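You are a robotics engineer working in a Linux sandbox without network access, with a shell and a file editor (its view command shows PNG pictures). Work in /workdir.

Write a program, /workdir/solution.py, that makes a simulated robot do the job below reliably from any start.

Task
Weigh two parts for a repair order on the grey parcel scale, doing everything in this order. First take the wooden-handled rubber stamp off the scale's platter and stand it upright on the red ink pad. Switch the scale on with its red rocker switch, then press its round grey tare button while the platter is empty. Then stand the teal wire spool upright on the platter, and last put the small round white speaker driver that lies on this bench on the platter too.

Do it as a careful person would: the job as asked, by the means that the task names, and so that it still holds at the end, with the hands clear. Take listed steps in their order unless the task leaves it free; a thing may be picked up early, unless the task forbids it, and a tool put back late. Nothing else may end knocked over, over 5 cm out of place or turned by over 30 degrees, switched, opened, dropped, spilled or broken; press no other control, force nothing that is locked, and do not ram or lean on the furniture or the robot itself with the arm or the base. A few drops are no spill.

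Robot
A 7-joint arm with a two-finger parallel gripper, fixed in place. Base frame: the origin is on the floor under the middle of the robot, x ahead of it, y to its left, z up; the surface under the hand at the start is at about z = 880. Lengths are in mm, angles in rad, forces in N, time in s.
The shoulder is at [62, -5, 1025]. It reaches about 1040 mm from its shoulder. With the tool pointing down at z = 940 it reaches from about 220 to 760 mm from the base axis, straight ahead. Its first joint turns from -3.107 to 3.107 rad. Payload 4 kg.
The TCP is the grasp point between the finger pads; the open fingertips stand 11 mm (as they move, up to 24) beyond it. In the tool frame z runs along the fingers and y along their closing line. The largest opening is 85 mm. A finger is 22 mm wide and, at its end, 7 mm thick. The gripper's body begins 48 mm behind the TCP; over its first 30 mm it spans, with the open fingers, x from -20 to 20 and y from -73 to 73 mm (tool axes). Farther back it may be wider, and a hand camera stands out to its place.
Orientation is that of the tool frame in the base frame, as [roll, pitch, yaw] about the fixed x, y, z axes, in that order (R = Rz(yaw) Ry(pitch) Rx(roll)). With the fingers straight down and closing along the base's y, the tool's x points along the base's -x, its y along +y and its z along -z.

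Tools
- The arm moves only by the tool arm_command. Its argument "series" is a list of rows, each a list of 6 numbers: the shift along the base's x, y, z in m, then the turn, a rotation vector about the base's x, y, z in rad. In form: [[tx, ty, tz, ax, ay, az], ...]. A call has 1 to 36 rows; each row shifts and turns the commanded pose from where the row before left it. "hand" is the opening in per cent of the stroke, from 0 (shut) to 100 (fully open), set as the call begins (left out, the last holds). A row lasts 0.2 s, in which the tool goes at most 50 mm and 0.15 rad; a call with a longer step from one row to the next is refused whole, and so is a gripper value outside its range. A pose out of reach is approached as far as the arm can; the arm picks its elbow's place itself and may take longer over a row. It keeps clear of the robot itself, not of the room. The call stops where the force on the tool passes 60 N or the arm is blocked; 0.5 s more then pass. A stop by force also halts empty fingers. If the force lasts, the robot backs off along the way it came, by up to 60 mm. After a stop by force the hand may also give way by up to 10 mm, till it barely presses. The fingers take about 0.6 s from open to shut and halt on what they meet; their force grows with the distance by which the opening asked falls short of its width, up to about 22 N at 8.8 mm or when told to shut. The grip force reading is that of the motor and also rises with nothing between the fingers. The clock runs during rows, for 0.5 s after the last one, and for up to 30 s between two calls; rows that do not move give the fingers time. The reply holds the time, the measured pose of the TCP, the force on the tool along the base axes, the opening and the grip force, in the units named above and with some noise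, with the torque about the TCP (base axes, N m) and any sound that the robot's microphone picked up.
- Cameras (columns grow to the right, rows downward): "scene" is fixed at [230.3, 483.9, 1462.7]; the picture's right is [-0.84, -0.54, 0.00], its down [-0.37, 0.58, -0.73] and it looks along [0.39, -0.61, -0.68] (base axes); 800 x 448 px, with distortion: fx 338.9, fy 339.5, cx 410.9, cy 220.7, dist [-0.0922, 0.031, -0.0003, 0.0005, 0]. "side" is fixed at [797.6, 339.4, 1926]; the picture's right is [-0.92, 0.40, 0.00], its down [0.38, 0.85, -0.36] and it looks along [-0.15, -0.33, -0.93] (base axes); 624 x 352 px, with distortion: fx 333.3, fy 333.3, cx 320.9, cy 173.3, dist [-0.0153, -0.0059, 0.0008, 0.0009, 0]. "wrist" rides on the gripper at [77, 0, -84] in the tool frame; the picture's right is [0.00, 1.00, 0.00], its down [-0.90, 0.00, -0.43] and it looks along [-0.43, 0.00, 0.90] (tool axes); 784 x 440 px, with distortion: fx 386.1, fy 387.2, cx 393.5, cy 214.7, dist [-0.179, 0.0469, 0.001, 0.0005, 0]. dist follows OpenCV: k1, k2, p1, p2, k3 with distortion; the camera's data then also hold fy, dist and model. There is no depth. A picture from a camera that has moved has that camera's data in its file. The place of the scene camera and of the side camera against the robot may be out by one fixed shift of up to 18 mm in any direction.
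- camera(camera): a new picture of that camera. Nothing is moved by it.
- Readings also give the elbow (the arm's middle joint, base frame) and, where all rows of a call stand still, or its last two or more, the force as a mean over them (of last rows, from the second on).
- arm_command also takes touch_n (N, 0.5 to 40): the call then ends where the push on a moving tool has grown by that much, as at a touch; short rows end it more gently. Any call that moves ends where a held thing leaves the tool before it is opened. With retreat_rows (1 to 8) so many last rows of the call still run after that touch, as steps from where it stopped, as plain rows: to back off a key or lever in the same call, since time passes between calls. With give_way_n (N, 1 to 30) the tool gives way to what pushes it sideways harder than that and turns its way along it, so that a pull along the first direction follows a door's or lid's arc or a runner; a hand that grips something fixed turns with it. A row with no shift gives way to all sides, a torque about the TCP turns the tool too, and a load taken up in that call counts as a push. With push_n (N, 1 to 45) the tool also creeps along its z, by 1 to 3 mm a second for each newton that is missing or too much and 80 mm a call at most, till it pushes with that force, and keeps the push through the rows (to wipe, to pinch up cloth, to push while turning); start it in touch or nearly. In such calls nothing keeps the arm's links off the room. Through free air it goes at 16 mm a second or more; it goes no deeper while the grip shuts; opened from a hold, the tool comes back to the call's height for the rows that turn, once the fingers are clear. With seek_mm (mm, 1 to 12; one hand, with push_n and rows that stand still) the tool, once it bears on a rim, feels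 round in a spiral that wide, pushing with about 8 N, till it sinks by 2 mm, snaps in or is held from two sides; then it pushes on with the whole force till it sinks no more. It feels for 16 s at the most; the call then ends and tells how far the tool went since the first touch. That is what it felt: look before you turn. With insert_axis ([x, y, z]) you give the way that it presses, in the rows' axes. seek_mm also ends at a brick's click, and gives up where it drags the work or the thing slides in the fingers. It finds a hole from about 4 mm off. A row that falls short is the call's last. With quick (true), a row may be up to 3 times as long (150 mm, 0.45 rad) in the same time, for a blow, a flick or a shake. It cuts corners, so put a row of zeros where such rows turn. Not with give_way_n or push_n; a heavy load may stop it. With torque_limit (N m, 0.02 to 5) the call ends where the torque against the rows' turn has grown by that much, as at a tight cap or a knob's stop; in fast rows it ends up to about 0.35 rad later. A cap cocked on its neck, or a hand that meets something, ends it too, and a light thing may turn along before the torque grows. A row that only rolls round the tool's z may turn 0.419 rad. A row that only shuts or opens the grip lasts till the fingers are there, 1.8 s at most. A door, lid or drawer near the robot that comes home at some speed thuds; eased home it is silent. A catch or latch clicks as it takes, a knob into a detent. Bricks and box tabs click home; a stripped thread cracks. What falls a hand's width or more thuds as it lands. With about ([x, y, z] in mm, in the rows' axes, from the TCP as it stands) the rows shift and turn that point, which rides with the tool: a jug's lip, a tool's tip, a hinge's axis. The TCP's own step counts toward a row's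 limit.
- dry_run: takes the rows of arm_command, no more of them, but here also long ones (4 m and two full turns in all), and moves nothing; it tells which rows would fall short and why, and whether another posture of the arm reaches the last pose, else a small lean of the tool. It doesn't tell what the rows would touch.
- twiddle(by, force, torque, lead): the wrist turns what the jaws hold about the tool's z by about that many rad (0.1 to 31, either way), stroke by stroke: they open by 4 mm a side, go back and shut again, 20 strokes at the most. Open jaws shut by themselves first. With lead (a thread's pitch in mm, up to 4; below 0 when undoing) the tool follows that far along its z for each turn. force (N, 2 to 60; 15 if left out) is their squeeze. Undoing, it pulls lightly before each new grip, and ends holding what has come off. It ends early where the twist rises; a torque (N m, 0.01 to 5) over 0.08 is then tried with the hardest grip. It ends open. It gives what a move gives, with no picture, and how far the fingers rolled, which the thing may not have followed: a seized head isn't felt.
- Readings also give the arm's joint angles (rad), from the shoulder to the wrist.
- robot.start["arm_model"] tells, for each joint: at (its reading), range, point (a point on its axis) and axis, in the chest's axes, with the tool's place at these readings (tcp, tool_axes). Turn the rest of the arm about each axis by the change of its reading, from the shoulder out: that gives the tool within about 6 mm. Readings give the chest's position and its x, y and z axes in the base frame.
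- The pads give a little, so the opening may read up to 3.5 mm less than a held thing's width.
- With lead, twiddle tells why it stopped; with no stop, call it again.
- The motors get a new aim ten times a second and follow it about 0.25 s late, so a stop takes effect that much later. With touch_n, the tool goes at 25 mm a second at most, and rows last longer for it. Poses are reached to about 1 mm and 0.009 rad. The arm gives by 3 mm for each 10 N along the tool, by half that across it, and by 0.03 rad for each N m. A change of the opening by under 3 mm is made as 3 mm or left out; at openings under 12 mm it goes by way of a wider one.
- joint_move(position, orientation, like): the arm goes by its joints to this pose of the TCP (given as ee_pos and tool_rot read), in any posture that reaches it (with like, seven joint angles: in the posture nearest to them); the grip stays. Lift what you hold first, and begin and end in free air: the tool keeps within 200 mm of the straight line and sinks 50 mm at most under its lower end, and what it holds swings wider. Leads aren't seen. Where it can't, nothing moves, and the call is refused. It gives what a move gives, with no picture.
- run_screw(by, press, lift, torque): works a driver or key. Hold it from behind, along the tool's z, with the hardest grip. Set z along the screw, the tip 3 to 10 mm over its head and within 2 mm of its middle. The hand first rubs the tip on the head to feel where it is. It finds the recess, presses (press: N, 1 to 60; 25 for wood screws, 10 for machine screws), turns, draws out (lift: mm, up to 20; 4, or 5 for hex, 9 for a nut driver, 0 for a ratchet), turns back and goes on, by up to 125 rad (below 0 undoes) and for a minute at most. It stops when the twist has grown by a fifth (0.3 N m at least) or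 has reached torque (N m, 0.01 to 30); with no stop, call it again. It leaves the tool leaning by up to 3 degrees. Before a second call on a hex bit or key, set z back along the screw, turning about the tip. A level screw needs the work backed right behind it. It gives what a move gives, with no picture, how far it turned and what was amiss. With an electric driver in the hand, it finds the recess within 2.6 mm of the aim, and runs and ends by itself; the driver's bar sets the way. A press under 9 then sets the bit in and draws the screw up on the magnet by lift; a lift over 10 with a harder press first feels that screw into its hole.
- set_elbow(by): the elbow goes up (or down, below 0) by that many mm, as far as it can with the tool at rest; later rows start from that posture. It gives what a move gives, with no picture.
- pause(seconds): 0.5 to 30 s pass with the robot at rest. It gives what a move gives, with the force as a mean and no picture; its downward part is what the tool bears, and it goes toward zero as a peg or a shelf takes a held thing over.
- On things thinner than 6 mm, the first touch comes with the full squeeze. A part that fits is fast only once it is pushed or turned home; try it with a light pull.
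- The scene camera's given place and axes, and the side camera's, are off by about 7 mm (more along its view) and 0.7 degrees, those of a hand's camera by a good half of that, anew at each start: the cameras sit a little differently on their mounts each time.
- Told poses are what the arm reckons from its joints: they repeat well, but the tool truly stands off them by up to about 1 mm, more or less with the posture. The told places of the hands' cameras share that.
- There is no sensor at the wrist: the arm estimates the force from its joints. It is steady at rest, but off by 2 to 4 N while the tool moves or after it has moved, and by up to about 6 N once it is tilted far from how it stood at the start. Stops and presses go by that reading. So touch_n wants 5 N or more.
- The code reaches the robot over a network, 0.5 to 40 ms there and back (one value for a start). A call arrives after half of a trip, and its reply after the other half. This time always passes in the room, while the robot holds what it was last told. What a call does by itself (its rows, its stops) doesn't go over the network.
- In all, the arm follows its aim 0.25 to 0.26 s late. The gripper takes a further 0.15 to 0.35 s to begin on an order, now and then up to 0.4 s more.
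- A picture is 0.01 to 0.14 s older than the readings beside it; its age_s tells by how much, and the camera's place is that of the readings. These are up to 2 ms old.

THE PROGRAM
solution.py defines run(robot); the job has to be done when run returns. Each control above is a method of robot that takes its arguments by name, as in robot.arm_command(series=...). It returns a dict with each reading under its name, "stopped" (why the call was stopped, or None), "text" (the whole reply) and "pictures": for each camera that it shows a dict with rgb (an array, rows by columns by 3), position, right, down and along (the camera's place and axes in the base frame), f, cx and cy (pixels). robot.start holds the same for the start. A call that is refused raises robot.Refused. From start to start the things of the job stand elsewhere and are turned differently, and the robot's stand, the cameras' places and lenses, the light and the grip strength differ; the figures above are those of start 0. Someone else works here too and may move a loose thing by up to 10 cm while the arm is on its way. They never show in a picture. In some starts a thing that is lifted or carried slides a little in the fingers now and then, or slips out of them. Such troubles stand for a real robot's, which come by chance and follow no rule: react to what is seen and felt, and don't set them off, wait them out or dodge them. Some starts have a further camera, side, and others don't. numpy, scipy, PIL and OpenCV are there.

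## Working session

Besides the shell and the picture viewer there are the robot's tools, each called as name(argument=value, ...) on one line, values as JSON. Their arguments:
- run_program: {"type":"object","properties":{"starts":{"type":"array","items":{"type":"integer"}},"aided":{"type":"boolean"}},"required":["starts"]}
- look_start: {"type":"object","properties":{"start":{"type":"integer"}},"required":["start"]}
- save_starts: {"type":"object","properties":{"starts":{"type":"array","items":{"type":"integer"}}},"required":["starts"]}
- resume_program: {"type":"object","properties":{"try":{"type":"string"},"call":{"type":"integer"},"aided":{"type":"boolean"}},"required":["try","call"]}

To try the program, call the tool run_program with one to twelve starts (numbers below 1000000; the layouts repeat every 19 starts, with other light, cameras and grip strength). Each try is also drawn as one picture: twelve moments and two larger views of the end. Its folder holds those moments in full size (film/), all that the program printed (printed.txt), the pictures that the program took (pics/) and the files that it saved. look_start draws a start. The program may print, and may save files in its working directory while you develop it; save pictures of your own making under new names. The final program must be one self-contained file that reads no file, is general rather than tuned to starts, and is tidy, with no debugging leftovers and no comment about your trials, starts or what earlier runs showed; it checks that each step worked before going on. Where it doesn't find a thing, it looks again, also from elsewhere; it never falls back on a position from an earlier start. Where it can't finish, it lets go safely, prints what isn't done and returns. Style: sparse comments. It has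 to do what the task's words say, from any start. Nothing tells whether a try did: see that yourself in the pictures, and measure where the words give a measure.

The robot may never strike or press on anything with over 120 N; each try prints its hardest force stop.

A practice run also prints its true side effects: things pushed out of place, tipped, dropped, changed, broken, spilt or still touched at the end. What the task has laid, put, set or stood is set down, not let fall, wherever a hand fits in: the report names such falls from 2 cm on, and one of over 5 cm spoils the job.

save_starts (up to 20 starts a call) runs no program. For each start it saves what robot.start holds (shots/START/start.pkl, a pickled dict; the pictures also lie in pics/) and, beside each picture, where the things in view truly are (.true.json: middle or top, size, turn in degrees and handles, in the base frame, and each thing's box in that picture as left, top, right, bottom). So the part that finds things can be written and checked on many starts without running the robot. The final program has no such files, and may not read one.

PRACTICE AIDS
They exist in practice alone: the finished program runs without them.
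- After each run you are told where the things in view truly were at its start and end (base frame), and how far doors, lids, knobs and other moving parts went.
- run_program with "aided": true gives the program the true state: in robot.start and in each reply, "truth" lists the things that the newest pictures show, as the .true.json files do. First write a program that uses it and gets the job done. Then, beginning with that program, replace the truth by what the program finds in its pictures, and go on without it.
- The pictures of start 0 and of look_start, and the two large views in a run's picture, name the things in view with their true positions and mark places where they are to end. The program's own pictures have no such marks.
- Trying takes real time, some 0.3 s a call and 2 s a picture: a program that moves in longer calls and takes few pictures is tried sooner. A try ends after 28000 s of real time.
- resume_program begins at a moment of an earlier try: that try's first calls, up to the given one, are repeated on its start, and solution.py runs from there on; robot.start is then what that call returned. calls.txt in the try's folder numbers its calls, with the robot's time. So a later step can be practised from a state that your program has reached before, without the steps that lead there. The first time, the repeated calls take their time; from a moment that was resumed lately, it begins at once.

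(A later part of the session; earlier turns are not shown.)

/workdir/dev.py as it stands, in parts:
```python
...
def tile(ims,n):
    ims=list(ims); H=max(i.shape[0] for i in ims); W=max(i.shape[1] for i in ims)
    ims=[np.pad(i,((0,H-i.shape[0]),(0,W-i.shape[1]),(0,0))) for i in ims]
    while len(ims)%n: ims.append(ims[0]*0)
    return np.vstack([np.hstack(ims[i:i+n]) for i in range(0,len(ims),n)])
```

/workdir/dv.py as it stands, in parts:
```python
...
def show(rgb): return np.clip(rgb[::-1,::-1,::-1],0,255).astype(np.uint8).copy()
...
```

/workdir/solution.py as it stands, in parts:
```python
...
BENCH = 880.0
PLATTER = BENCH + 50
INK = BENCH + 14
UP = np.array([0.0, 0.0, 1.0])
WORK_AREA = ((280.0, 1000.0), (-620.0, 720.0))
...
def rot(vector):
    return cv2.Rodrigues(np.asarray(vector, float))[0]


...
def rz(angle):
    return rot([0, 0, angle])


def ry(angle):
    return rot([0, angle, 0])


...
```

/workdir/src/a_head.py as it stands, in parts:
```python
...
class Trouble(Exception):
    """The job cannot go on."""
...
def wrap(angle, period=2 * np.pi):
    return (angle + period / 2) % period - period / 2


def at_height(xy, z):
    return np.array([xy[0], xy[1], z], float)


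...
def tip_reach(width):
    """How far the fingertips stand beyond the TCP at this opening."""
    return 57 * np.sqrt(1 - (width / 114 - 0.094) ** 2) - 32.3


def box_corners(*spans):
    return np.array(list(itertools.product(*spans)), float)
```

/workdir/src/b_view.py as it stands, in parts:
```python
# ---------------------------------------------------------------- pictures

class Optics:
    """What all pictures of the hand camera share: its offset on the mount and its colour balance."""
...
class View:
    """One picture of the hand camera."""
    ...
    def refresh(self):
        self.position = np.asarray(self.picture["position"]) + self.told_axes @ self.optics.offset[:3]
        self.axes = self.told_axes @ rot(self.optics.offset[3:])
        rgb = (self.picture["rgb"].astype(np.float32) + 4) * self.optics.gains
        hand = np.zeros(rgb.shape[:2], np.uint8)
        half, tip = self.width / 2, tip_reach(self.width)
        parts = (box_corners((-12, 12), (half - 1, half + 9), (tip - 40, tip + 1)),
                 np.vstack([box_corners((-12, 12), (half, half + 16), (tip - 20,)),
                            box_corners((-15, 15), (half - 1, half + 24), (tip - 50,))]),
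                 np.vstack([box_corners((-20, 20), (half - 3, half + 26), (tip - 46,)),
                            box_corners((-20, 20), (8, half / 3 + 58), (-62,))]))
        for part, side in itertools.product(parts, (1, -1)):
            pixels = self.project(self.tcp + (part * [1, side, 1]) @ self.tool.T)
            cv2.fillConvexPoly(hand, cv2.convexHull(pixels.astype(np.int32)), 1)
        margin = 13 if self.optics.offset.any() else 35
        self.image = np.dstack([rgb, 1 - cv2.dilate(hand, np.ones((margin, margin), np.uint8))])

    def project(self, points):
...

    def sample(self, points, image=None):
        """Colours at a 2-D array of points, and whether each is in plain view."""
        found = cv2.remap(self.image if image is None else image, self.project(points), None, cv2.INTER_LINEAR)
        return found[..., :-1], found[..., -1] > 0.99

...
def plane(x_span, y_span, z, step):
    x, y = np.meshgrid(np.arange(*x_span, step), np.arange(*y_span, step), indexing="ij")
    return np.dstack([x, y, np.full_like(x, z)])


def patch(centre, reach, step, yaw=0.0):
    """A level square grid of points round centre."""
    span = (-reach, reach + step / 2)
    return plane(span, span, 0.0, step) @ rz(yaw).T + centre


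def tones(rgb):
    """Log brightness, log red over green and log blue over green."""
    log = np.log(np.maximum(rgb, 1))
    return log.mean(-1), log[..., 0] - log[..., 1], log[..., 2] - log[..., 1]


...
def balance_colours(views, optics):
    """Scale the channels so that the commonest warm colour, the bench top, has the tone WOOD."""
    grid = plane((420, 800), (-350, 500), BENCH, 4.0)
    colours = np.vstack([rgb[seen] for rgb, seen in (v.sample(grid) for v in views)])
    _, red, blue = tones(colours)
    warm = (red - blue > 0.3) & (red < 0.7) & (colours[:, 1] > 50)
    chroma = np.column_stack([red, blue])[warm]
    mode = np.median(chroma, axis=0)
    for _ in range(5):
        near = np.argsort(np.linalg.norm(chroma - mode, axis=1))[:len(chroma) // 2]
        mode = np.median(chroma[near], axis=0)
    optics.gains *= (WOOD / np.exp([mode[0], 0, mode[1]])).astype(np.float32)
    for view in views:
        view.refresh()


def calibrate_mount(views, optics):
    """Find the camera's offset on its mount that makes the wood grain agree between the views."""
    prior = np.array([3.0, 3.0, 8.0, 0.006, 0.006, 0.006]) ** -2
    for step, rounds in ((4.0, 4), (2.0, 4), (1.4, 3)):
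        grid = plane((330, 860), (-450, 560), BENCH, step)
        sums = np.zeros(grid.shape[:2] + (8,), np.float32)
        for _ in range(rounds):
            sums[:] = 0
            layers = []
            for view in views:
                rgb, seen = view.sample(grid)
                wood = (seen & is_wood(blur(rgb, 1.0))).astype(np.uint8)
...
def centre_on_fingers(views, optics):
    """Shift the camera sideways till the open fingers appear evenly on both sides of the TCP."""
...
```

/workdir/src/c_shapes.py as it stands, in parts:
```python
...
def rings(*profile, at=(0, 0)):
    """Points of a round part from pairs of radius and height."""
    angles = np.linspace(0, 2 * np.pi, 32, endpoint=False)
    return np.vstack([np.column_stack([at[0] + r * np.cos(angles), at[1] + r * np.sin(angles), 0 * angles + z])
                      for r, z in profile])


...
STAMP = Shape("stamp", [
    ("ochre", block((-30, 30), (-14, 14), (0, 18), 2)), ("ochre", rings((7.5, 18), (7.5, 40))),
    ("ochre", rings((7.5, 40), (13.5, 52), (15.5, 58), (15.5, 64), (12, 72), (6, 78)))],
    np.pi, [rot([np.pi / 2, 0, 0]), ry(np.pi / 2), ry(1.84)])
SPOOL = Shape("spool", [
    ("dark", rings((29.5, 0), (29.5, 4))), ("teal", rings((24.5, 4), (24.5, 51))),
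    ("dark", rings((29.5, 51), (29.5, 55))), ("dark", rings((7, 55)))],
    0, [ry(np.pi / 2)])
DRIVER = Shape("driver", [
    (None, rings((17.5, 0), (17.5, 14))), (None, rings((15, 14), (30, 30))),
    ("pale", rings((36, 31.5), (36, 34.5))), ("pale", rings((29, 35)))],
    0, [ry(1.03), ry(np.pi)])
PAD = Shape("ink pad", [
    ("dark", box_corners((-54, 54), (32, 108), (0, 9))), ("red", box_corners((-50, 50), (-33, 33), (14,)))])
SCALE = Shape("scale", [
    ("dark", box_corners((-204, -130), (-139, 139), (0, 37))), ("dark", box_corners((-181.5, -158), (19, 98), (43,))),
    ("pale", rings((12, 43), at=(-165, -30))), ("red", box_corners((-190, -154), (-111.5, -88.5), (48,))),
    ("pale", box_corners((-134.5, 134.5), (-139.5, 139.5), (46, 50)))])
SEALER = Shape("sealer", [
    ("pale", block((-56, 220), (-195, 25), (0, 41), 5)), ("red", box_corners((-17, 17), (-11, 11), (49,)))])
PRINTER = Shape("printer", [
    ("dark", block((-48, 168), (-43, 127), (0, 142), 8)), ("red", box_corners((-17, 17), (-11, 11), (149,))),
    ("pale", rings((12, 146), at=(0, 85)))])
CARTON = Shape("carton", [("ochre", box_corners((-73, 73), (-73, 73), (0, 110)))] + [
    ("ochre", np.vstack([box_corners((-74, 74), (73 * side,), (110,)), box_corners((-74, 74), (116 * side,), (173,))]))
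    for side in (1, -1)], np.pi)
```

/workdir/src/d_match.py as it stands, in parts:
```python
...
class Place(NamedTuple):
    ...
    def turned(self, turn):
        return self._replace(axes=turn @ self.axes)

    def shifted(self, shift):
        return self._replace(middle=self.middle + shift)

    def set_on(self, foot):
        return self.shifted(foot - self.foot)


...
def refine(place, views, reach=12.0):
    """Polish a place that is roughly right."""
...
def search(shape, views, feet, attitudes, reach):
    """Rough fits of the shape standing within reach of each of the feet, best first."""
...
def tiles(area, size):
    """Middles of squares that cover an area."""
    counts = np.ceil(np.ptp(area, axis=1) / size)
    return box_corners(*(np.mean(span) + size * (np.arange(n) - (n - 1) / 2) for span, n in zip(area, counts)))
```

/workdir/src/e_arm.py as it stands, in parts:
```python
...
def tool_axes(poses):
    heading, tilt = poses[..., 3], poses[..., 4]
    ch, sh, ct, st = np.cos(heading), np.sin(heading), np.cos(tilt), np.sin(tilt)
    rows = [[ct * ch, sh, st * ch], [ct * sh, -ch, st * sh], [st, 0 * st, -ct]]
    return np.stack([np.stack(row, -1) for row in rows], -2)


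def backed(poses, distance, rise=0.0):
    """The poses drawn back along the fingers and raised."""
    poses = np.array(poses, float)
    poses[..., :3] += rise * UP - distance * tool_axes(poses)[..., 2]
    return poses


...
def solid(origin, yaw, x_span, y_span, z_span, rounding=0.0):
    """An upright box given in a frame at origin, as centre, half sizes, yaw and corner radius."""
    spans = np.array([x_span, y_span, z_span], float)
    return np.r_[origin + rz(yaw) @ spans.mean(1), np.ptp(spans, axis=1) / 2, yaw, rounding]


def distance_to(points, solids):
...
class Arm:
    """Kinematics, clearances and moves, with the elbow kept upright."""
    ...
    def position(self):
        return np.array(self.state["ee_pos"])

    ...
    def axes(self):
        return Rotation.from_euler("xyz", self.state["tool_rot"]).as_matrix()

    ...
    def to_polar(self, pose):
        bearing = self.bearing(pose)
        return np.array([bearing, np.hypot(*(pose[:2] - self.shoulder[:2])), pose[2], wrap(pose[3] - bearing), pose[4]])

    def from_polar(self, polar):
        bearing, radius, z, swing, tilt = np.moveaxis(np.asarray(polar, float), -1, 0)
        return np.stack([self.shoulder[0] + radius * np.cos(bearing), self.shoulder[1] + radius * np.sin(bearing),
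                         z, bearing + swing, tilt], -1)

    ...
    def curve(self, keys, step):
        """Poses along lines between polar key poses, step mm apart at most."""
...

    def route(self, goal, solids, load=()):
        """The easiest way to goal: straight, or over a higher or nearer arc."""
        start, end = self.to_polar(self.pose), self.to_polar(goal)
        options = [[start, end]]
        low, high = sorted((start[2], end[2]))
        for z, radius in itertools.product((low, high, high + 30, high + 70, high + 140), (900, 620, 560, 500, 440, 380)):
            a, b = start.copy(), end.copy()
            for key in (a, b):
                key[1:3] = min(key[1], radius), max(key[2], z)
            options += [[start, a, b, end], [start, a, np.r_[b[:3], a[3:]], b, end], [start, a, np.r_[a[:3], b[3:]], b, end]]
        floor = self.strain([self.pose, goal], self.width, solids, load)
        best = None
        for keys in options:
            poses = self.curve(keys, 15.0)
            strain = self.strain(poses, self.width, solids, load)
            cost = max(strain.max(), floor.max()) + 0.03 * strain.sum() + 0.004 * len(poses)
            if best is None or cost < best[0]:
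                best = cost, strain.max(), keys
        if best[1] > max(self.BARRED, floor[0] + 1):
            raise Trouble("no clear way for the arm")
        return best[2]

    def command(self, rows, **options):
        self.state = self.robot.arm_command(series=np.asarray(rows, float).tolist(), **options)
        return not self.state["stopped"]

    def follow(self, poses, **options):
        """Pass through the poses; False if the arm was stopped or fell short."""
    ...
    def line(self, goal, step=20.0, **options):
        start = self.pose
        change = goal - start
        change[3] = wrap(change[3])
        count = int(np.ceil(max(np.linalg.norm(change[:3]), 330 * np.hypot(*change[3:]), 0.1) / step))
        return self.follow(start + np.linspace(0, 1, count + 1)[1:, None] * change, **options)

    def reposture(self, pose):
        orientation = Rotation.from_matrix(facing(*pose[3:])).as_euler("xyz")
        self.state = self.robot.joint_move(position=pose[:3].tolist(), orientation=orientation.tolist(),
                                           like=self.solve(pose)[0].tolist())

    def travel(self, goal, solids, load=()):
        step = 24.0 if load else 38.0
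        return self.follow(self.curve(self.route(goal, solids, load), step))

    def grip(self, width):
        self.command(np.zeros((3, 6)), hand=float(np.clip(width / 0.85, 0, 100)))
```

View /workdir/v/a.png

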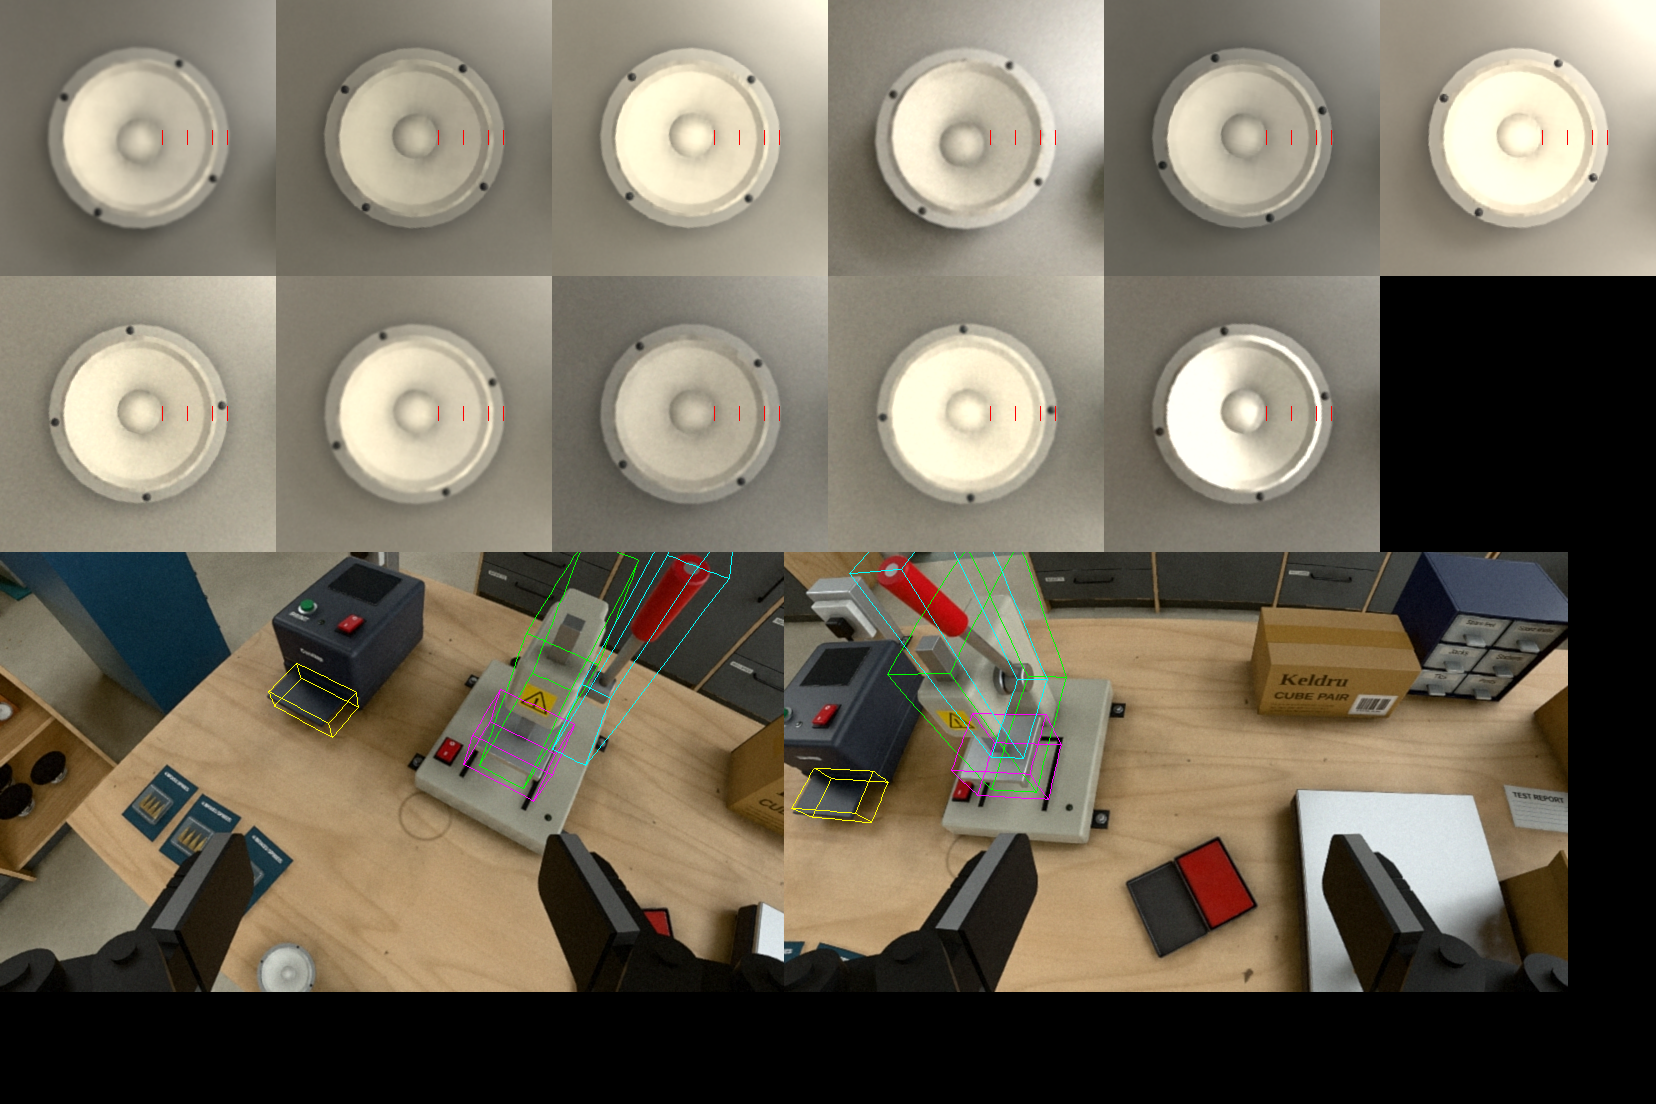

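```bash
cd /workdir && python3 - <<'E'
s=open('src/c_shapes.py').read()
s=s.replace('("pale", rings((29, 35)))','("pale", rings((30.5, 34.5)))')
s+='''LOOSE = (PAD, STAMP, SPOOL, DRIVER)
ROCKER, TARE, DISPLAY = (-184, -100, 50), (-165, -30, 51), (-170, 58, 43)

# What the arm keeps clear of, as spans of x, y and z in each shape's frame.
BULK = {
    SCALE: [((-205, 135), (-140, 140), (0, 50))],
    PAD: [((-55, 55), (-36, 108), (0, 16))],
    SEALER: [((-58, 222), (-197, 27), (0, 50)), ((-5, 210), (-120, -50), (50, 295)),
             ((-15, 75), (-140, -30), (50, 125)), ((-30, 80), (-160, -122), (190, 415))],
    PRINTER: [((-50, 190), (-45, 130), (0, 155)), ((-115, -40), (-25, 110), (0, 40))],
    CARTON: [((-78, 78), (-78, 78), (0, 120)), ((-78, 78), (-120, 120), (120, 176))]}


'''
s=s.replace("np.pi)\n\n\nLOOSE","np.pi)\nLOOSE")
open('src/c_shapes.py','w').write(s)

s=open('src/b_view.py').read()
s=s.replace('''        hand = np.zeros(rgb.shape[:2], np.uint8)
        half, tip''','''        self.image = np.dstack([rgb, np.ones_like(rgb[..., 0])])
        half, tip''').replace('''            pixels = self.project(self.tcp + (part * [1, side, 1]) @ self.tool.T)
            cv2.fillConvexPoly(hand, cv2.convexHull(pixels.astype(np.int32)), 1)
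        margin = 13 if self.optics.offset.any() else 35
        self.image = np.dstack([rgb, 1 - cv2.dilate(hand, np.ones((margin, margin), np.uint8))])
''','''            self.hide(self.tcp + (part * [1, side, 1]) @ self.tool.T, 6 if self.optics.offset.any() else 17)

    def hide(self, points, margin):
        """Leave out the pixels that a convex body covers, and margin more."""
        pixels = self.project(points)[:, None] + box_corners((-margin, margin), (-margin, margin))
        outline = cv2.convexHull(pixels.reshape(-1, 2).astype(np.int32))
        cv2.fillConvexPoly(self.image, outline, (0, 0, 0, 0)) if False else None
        self.image[cv2.fillConvexPoly(np.zeros(self.image.shape[:2], np.uint8), outline, 1) > 0, 3] = 0
''').replace("        cv2.fillConvexPoly(self.image, outline, (0, 0, 0, 0)) if False else None\n","")
s=s.replace('''    def sample(self, points, image=None):''','''    def sample(self, points):''').replace("self.image if image is None else image","self.image")
s=s.replace("""        for view in views:
                view.refresh()

def centre""","""        for view in views:
                view.refresh()


def centre""")
s=s.replace("((4.0, 4), (2.0, 4), (1.4, 3))","((4.0, 5), (2.0, 5), (1.4, 5))")
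open('src/b_view.py','w').write(s)

s=open('src/e_arm.py').read()
a=s.index('    def route('); b=s.index('    def command(')
s=s[:a]+'''    def route(self, start, goal, width, solids, load=()):
        """Cost and polar key poses of the easiest way: straight, or over a higher or nearer arc."""
        first, last = self.to_polar(start), self.to_polar(goal)
        options = [[first, last]]
        low, high = sorted((first[2], last[2]))
        for z, radius in itertools.product((low, high, high + 30, high + 70, high + 140), (1000, 680, 620, 560, 500, 420)):
            a, b = first.copy(), last.copy()
            for key in (a, b):
                key[1:3] = min(key[1], radius), max(key[2], z)
            middles = [], [np.r_[b[:3], a[3:]]], [np.r_[a[:3], b[3:]]]
            if abs(a[4] - b[4]) > 0.6:
                middles += tuple([np.r_[a[:3], swing, a[4]], np.r_[b[:3], swing, b[4]]] for swing in (a[3], b[3]))
            options += [[first, a, *middle, b, last] for middle in middles]
        # A start that is already too close to something may be left the way that gets no worse.
        excuse = np.r_[np.full(3, self.strain(start, width, solids, load) > self.BARRED) * self.BARRED, np.zeros(999)]
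        routes = []
        for keys in options:
            poses = self.curve(keys, 15.0)
            strain = self.strain(poses, width, solids, load)
            strain = np.where(strain > self.BARRED, strain - excuse[:len(strain)], strain)
            overhang = np.maximum(min(start[0], goal[0]) - poses[:, 0], 0).sum() if len(load) else 0
            routes.append((strain.max() + 0.03 * strain.sum() + 0.004 * len(poses) + 0.001 * overhang, keys))
        return min(routes, key=lambda route: route[0])

'''+s[b:]
a=s.index('    def travel(')
s=s[:a]+'''    def travel(self, goal, solids, load=()):
        cost, keys = self.route(self.pose, goal, self.width, solids, load)
        if cost > self.BARRED:
            raise Trouble("no clear way for the arm")
        return self.follow(self.curve(keys, 18.0 if len(load) else 38.0))

    def grip(self, width):
        self.command(np.zeros((3, 6)), hand=float(np.clip(width / 0.85, 0, 100)))

    def worst_strain(self, poses, steps, width, solids, load=()):
        """The greatest strain as the poses are drawn back and raised by each of the steps."""
        return np.max([self.strain(backed(poses, *step), width, solids, load) for step in steps], axis=0)

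    def poses_at(self, point, swings, tilts):
        swing, tilt = box_corners(swings, tilts).T
        return np.column_stack([np.tile(point, (len(tilt), 1)), self.bearing(point) + swing, tilt])

    def swing(self, poses):
        return wrap(poses[..., 3] - self.bearing(poses))


'''
open('src/e_arm.py','w').write(s)
E
cat > src/f_scene.py <<'E'
# ---------------------------------------------------------------- what stands where

class Scene:
    """The places of the things on the bench, as last seen."""

    FOUND, CERTAIN = 0.33, 0.5

    def __init__(self):
        self.places = {}

    def __getitem__(self, shape):
        return self.places[shape]

    def local(self, shape, point):
        place = self[shape]
        return (point - place.middle) @ place.axes + shape.middle

    def support(self, point):
        """Height of what a thing at this point would rest on."""
        x, y, _ = self.local(SCALE, point)
        if -205 < x < 135 and abs(y) < 140:
            return PLATTER if x > -135 else PLATTER - 10
        if PAD in self.places:
            x, y, _ = self.local(PAD, point)
            if abs(x) < 55 and -36 < y < 108:
                return INK if y < 36 else INK - 8
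        return BENCH

    def solids(self, but=None):
        solids = []
        for shape, place in self.places.items():
            if shape in BULK:
                solids += [solid(place.point((0, 0, 0)), place.yaw, *spans) for spans in BULK[shape]]
            elif shape is not but:
                points = place.points - place.middle
                radius = np.hypot(points[:, 0], points[:, 1]).max()
                span = (-radius, radius)
                solids.append(solid(place.middle, 0, span, span, (points[:, 2].min(), points[:, 2].max()), radius))
        return solids

    def find_fixture(self, shape, views):
        """Fixtures stand on the bench, turned toward the robot."""
        feet = [at_height(xy, BENCH) for xy in tiles(((450, 1050), (-700, 700)), 200)]
        found = search(shape, views, feet, [rz(yaw) for yaw in np.linspace(-0.5, 0.5, 11)], 100)
        if shape is not SCALE:
            found = [place for place in found if self.support(place.middle) == BENCH]
        return self.accept([refine(place, views) for place in found[:3]], 0.5 if shape is SCALE else self.FOUND)

    def find(self, shape, views, area):
        """Look for a loose thing in an area, standing or, failing that, tipped over."""
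        feet = []
        for xy in tiles(area, 140):
            levels = {self.support(point) for point in patch(at_height(xy, 0), 70, 35).reshape(-1, 3)}
            levels = {BENCH} if shape is PAD else {PLATTER if z > INK else BENCH + 5 * (z > BENCH) for z in levels}
            feet += [at_height(xy, z) for z in levels]
        yaws = np.arange(24) * np.pi / 12
        standing = [rz(yaw) for yaw in yaws[yaws < max(shape.period - 0.1, 0.1)]]
        tipped = [rz(yaw) @ axes for axes in shape.tipped for yaw in (yaws if axes[2, 2] > -0.9 else [0])]
        found = []
        for attitudes in (standing, tipped):
            if attitudes and not any(place.score > self.CERTAIN for place in found):
                rough = [place for place in search(shape, views, feet, attitudes, 70)
                         if abs(self.support(place.middle) - place.foot[2]) < 25]
                found += [self.settle(place, views) for place in rough[:3]]
        return self.accept(found, self.FOUND)

    def settle(self, place, views):
        if place.shape is not PAD:
            place = place.set_on(at_height(place.middle, self.support(place.middle)))
        return refine(place, views)

    def find_near(self, shape, views, point, reach):
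        return self.find(shape, views, point[:2, None] + [-reach, reach])

    def accept(self, found, least):
        best = max(found, key=lambda place: place.score, default=None)
        if best is None or best.score < least:
            return False
        self.places[best.shape] = best
        return True

    def stands(self, shape, on, room):
        """Whether the thing is upright with all of its foot within room of the other's middle."""
        place = self[shape]
        foot = place.points[place.points[:, 2] < place.foot[2] + 4]
        return place.lean < 0.15 and (abs(self.local(on, foot)[:, :2]) < room).all()

    def is_home(self, shape):
        return self.stands(shape, PAD, (49, 31)) if shape is STAMP else self.stands(shape, SCALE, (128, 133))

    def display_lit(self, view):
        rgb, seen = view.sample(self[SCALE].point(plane((-12, 12), (-40, 40), 0, 1.0) + DISPLAY))
        _, red, blue = tones(rgb)
        return (seen & (red < -0.3) & (blue < -0.2) & (rgb[..., 1] > 70)).sum() > 40


E
cat > src/g_job.py <<'E'
# ---------------------------------------------------------------- the job

class Grip(NamedTuple):
    height: float  # of the gripped ring over the thing's foot
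    width: float
    opening: float
    depth: float  # how far the TCP goes past the ring


GRIPS = {STAMP: [Grip(61, 31, 62, 0)], SPOOL: [Grip(53, 59, 85, 8), Grip(2, 59, 85, 8)],
         DRIVER: [Grip(33, 72, 85, 5), Grip(7, 35, 60, -4)]}
SURVEY = [(bearing, 540, 1310, 0, 0.95) for bearing in (0.8, 0.55, 0.3, 0.05, -0.2, -0.45)] + [
    (bearing, 480, 1220, swing, 0.5)
    for bearing, swing in zip((-0.45, -0.2, 0.05, 0.3, 0.55, 0.8), (0.7, -0.6, 0.7, -0.7, 0.6, -0.7))]
REST = (0.3, 440, 1260, 0, 0.7)
SWINGS = np.arange(-2, 2.01, 0.125)


class Plan(NamedTuple):
    """One pick and place: the thing before and after, and the hand's pose at each."""

    grip: Grip
    source: Place
    take: np.ndarray
    target: Place
    put: np.ndarray

    @property
    def load(self):
        middle = (self.source.middle - self.take[:3]) @ tool_axes(self.take)
        return [np.r_[middle, self.source.shape.radius - 5, 0, 25]]

    @property
    def lift(self):
        return 35 if self.source.lean < 0.15 else 75


class Slipped(Exception):
    """The held thing has left the fingers."""


class Job:
    def __init__(self, robot):
        self.robot, self.arm, self.scene, self.optics = robot, Arm(robot), Scene(), Optics()
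        self.plan = None  # of the thing in the hand

    # ------------------------------------------------------------ moving and looking

    def check_hold(self):
        self.arm.grip(0)
        if self.arm.width < 10:
            raise Slipped

    def go(self, goal):
        plan = self.plan
        for _ in range(3):
            if self.arm.travel(goal, self.scene.solids(plan and plan.source.shape), plan.load if plan else ()):
                return
            if plan:
                self.check_hold()
        raise Trouble("the arm was stopped on its way")

    def view(self):
        arm = self.arm
        picture = self.robot.camera(camera="wrist")["pictures"]["wrist"]
        view = View(picture, self.optics, arm.position, arm.axes, arm.width)
        if self.plan:
            source, take = self.plan.source, self.plan.take
            view.hide((source.points - take[:3]) @ tool_axes(take) @ arm.axes.T + arm.position, 12)
        return view

    def view_of(self, point, swing, distance):
        """Look at a point from as near to this side and distance as the arm easily can."""
        arm, plan = self.arm, self.plan
        poses = arm.poses_at(point, SWINGS, np.arange(0, 1.01, 0.1))
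        cost = (arm.swing(poses) - swing) ** 2 + (poses[:, 4] - 0.3) ** 2
        if plan:
            poses[:, 4] = plan.put[4]
        poses = backed(poses, distance) if not plan else backed(poses, 0.4 * distance, 0.6 * distance)
        cost += 2 * arm.strain(poses, arm.width, self.scene.solids(plan and plan.source.shape), plan.load if plan else ())
        if cost.min() < arm.BARRED:
            self.go(poses[cost.argmin()])
        return self.view()

    def sweep(self):
        views = []
        for polar in SURVEY:
            self.go(self.arm.from_polar(polar))
            views.append(self.view())
        return views

    def survey(self):
        self.arm.reposture(self.arm.from_polar(REST))
        views = self.sweep()
        balance_colours(views, self.optics)
        calibrate_mount(views, self.optics)
        centre_on_fingers(views, self.optics)
        if not self.scene.find_fixture(SCALE, views):
            views = [self.view_of(at_height(xy, BENCH), 0, 330) for xy in tiles(((400, 800), (-450, 450)), 230)]
            if not self.scene.find_fixture(SCALE, views):
                raise Trouble("the scale is not to be found")
        for shape in (SEALER, PRINTER, CARTON):
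            self.scene.find_fixture(shape, views)
        for shape in [shape for shape in LOOSE if not self.scene.find(shape, views, WORK_AREA)]:
            self.seek(shape)

    def seek(self, shape, point=None):
        """Find a thing anew: round a point from several sides, else all over the bench."""
        self.scene.places.pop(shape, None)
        if point is not None:
            point = at_height(point, self.scene.support(point) + 30)
            views = [self.view_of(point, swing, 220) for swing in (-0.7, 0.7)]
            self.notice(views, shape)
            if self.scene.find_near(shape, views, point, 210):
                return
        views = [self.view_of(at_height(xy, BENCH), 0, 300) for xy in tiles(((350, 850), (-450, 650)), 280)]
        if not self.scene.find(shape, views, WORK_AREA):
            raise Trouble(f"the {shape.name} is not to be found")

    def notice(self, views, but):
        """Follow the other loose things that these views show."""
        held = self.plan and self.plan.source.shape
        for shape in LOOSE:
            if shape in self.scene.places and shape not in (but, held):
                before = self.scene[shape]
                if self.scene.find_near(shape, views, before.middle, 140) and self.scene[shape].score < 0.5:
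                    self.scene.places[shape] = before

    def unmoved(self, shape, views, tolerance):
        """Look at a thing again, and tell whether it is still where it was thought to be."""
        before = self.scene[shape]
        if not self.scene.find_near(shape, views, before.middle, 140):
            self.seek(shape, before.middle)
            return False
        now = self.scene[shape]
        return np.linalg.norm(now.middle - before.middle) < tolerance and abs(now.lean - before.lean) < 0.15

    # ------------------------------------------------------------ planning a pick and place

    def grasps(self, place, grip, solids, swing):
        """The best poses to take the thing with, and their costs."""
        arm, point = self.arm, place.point((0, 0, grip.height))
        if place.lean < 0.15 or place.lean > 3:
            poses = arm.poses_at(point, SWINGS, np.arange(0, 1.11, 0.05))
        else:
            toward = np.arctan2(place.axes[1, 2], place.axes[0, 2]) - arm.bearing(point)
            poses = arm.poses_at(point, wrap(toward + np.array([0, np.pi])), np.arange(-0.7, 1.3, 0.05))
        poses = backed(poses, -grip.depth)
        tips = tip_reach(grip.width) * np.cos(poses[:, 4]) + 12 * abs(np.sin(poses[:, 4]))
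        poses[:, 2] = np.maximum(poses[:, 2], place.foot[2] + tips + 3)
        cost = 0.05 * (arm.swing(poses) - swing) ** 2 + 0.6 * (poses[:, 4] - 0.25) ** 2
        cost += arm.worst_strain(poses, [(0, 0), (55, 0), (110, 0), (0, 35)], grip.opening, solids)
        best = np.argsort(cost)[:80]
        return poses[best], cost[best]

    def spots(self, place):
        """Where the thing may be set down: foot, yaw or None for any, and cost."""
        scene, shape = self.scene, place.shape
        liked = np.array((-50, 60) if shape is DRIVER else (-50, -55))
        platter = [(scene[SCALE].point((*xy, 50)), None, np.linalg.norm(xy - liked) / 150)
                   for xy in box_corners((-70, -50, 50), (-55, 0, 60))]
        if shape is STAMP:
            pad = scene[PAD]
            platter = [(foot, None, cost + 30) for foot, _, cost in platter[::2]] + [(pad.point((0, 0, 14)), pad.yaw, 0)]
        return platter + [(place.foot, None, 30)] * bool(place.foot[2] < BENCH + 2 and place.lean > 0.15)

    def placings(self, place, grip, takes, solids):
        """Ways to set the thing down from these grasps, as costs, righting angle, foot, turns and poses."""
        arm = self.arm
        if place.lean < 0.15:
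            rightings = [(place.lean, 0)]
        elif place.lean > 2.2:
            rightings = [(1.5, 30)]
        else:
            rightings = [(place.lean, 0), (place.lean - 0.15, 2), (0, 60)]
        toward = np.arctan2(place.axes[1, 2], place.axes[0, 2])
        for (righting, penalty), (foot, yaw, spot_cost) in itertools.product(rightings, self.spots(place)):
            righted = place.turned(rot(righting * np.array([np.sin(toward), -np.cos(toward), 0])))
            if penalty == 60:
                # Laid down with its top toward the robot, it can be stood up with the next grasp.
                turns = arm.bearing(foot) + np.pi - toward + np.array([-1.0, -0.5, 0, 0.5, 1.0])
            elif yaw is None:
                turns = np.arange(24) * np.pi / 12
            else:
                turns = yaw - righted.yaw + np.add.outer([0, np.pi], [0, -0.2, 0.2]).ravel()
            for index, turn in enumerate(turns):
                target = righted.turned(rz(turn)).set_on(foot)
                puts = takes + [0, 0, 0, turn, 0]
                puts[:, :3] = target.middle + (takes[:, :3] - place.middle) @ place.axes @ target.axes.T
                puts[:, 4] += righting * np.cos(takes[:, 3] - toward)
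                cost = 0.05 * arm.swing(puts) ** 2 + 0.6 * (puts[:, 4] - 0.25) ** 2 + penalty + spot_cost
                cost += 0.5 * (yaw is not None and index % 3 > 0)
                yield cost, target, puts

    def make_plan(self, shape, swing):
        arm, place, solids = self.arm, self.scene[shape], self.scene.solids(shape)
        ways = [place]
        if shape is SPOOL and place.lean > 0.15:
            ways.append(place._replace(axes=place.axes @ ry(np.pi)))
        options = []
        for source in ways:
            grip = GRIPS[shape][source.lean > 2.2]
            takes, take_cost = self.grasps(source, grip, solids, swing)
            for cost, target, puts in self.placings(source, grip, takes, solids):
                cost = cost + take_cost
                gap = distance_to(target.points + 20 * UP, solids)[target.points[:, 2] > target.foot[2] - 1].min()
                if cost.min() < arm.BARRED and gap > 15:
                    cost += arm.worst_strain(puts, [(0, 0), (55, 0), (110, 0), (0, 30), (60, 30)], grip.opening, solids)
                    best = cost.argmin()
                    options.append((cost[best], Plan(grip, source, takes[best], target, puts[best])))
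        for cost, plan in sorted(options, key=lambda option: option[0])[:25]:
            if cost < arm.BARRED and arm.route(backed(plan.take, 0, plan.lift), backed(plan.put, 60, 30),
                                               plan.grip.width, solids, plan.load)[0] < arm.BARRED:
                return plan
        raise Trouble(f"the arm cannot take the {shape.name} where it is")

    # ------------------------------------------------------------ picking and placing

    def approach(self, plan):
        """Bring the open fingers round the thing; give the plan as corrected, or None to plan anew."""
        arm, shape = self.arm, plan.source.shape
        if abs(arm.width - plan.grip.opening) > 4:
            arm.grip(plan.grip.opening)
        self.go(backed(plan.take, 110))
        planned_at = self.scene[shape].middle
        views = [self.view()]
        self.notice(views, shape)
        if not self.unmoved(shape, views, 6):
            return None
        arm.line(backed(plan.take, 55))
        views.append(self.view())
        if not self.unmoved(shape, views[::-1][:1 if plan.source.lean < 0.15 else 2], 4):
            return None
        shift = self.scene[shape].middle - planned_at
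        plan = plan._replace(source=plan.source.shifted(shift), take=plan.take + [*shift, 0, 0])
        arm.line(backed(plan.take, 45))
        arm.line(plan.take, 5, touch_n=8)
        return plan if np.linalg.norm(arm.position - plan.take[:3]) < 4 else None

    def set_down(self, pose, opening):
        """Lower the held thing toward a pose till it bears, and open."""
        arm = self.arm
        for _ in range(2):
            arm.line(backed(pose, 0, -10), 3, touch_n=6)
            if arm.position[2] < pose[2] + 4:
                break
        self.check_hold()
        arm.grip(opening)
        self.plan = None

    def carry(self, plan):
        arm = self.arm
        self.plan = plan
        self.check_hold()
        if not arm.line(backed(arm.pose, 0, plan.lift), 10):
            self.check_hold()
        self.go(backed(plan.put, 60, 30))
        views = [self.view()]
        self.notice(views, PAD)
        if plan.source.shape is STAMP and plan.target.foot[2] == INK:
            pad = self.scene[PAD]
            if not self.unmoved(PAD, views, 5):
                plan = self.retarget(plan, pad)
        if not arm.line(backed(plan.put, 0, 30), 15):
            self.check_hold()
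        self.set_down(plan.put, plan.grip.opening)
        arm.line(backed(arm.pose, 110))
        self.scene.places[plan.source.shape] = plan.target

    def bring(self, shape):
        """Put a thing where the task wants it, taking it up again if it slips or ends wrongly."""
        arm, scene = self.arm, self.scene
        for swing in (0, 0, 0.6, -0.6, 0, 0.6, -0.6, 0, 0.6, -0.6):
            plan = self.approach(self.make_plan(shape, swing))
            if plan is None:
                continue
            try:
                self.carry(plan)
            except Slipped:
                self.plan, lost_at = None, arm.position
                arm.grip(plan.grip.opening)
                arm.line(backed(arm.pose, 60))
                self.seek(shape, lost_at)
                continue
            views = [self.view()]
            self.notice(views, shape)
            self.unmoved(shape, views, 0)
            if scene.is_home(shape):
                return
        raise Trouble(f"the {shape.name} would not stay in its place")

    # ------------------------------------------------------------ the scale's controls

    def press(self, control, force):
        """Push a control with the shut fingertips; tell whether it clicked."""
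        arm, scene = self.arm, self.scene
        point = scene[SCALE].point(control)
        poses = backed(arm.poses_at(point, SWINGS, np.arange(0, 0.41, 0.1)), tip_reach(0) + 0.5)
        cost = 0.3 * wrap(poses[:, 3] - scene[SCALE].yaw) ** 2 + 2 * poses[:, 4] ** 2
        cost += arm.worst_strain(poses, [(15,), (60,), (100,)], 0, scene.solids())
        if cost.min() > arm.BARRED:
            raise Trouble("the scale's controls are out of reach")
        pose = poses[cost.argmin()]
        if arm.width > 3:
            arm.grip(0)
        self.go(backed(pose, 90))
        if not scene.accept([refine(scene[SCALE], [self.view()])], scene.FOUND):
            self.survey_scale()
            return False
        pose[:3] += scene[SCALE].point(control) - point
        arm.line(backed(pose, 12))
        arm.line(backed(pose, -10), 2, touch_n=force)
        clicked = "click" in str(arm.state.get("heard"))
        arm.line(backed(pose, 90))
        return clicked

    def is_on(self):
        return self.scene.display_lit(self.view_of(self.scene[SCALE].point(DISPLAY), 0, 130))

    def switch_on(self):
        for force in (8, 12, 16):
            self.press(ROCKER, force)
            if self.is_on():
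                return
        raise Trouble("the display stays dark")

    def tare(self):
        if not any(self.press(TARE, force) for force in (8, 12, 16)):
            raise Trouble("the tare button does not click")

E
grep -n "heard" runs/006_start20/out.txt | cut -c1-250
```

```text
33:   69.9 12 {'touch_n': 8} [501.0, -131.8, 952.5, -0.04, -0.0] q3 0.45 F [-0.3, -1.8, 0.3] w 0.0 31.1 stopped in row 11: the force on the tool changed by as much as was ask {'heard': 'click'}
38:   76.8 12 {'touch_n': 8} [520.1, -62.4, 951.9, -0.01, 0.0] q3 0.38 F [-0.2, 1.4, 1.6] w 0.0 32.1 stopped in row 12: the force on the tool changed by as much as was ask {'heard': 'click'}
```

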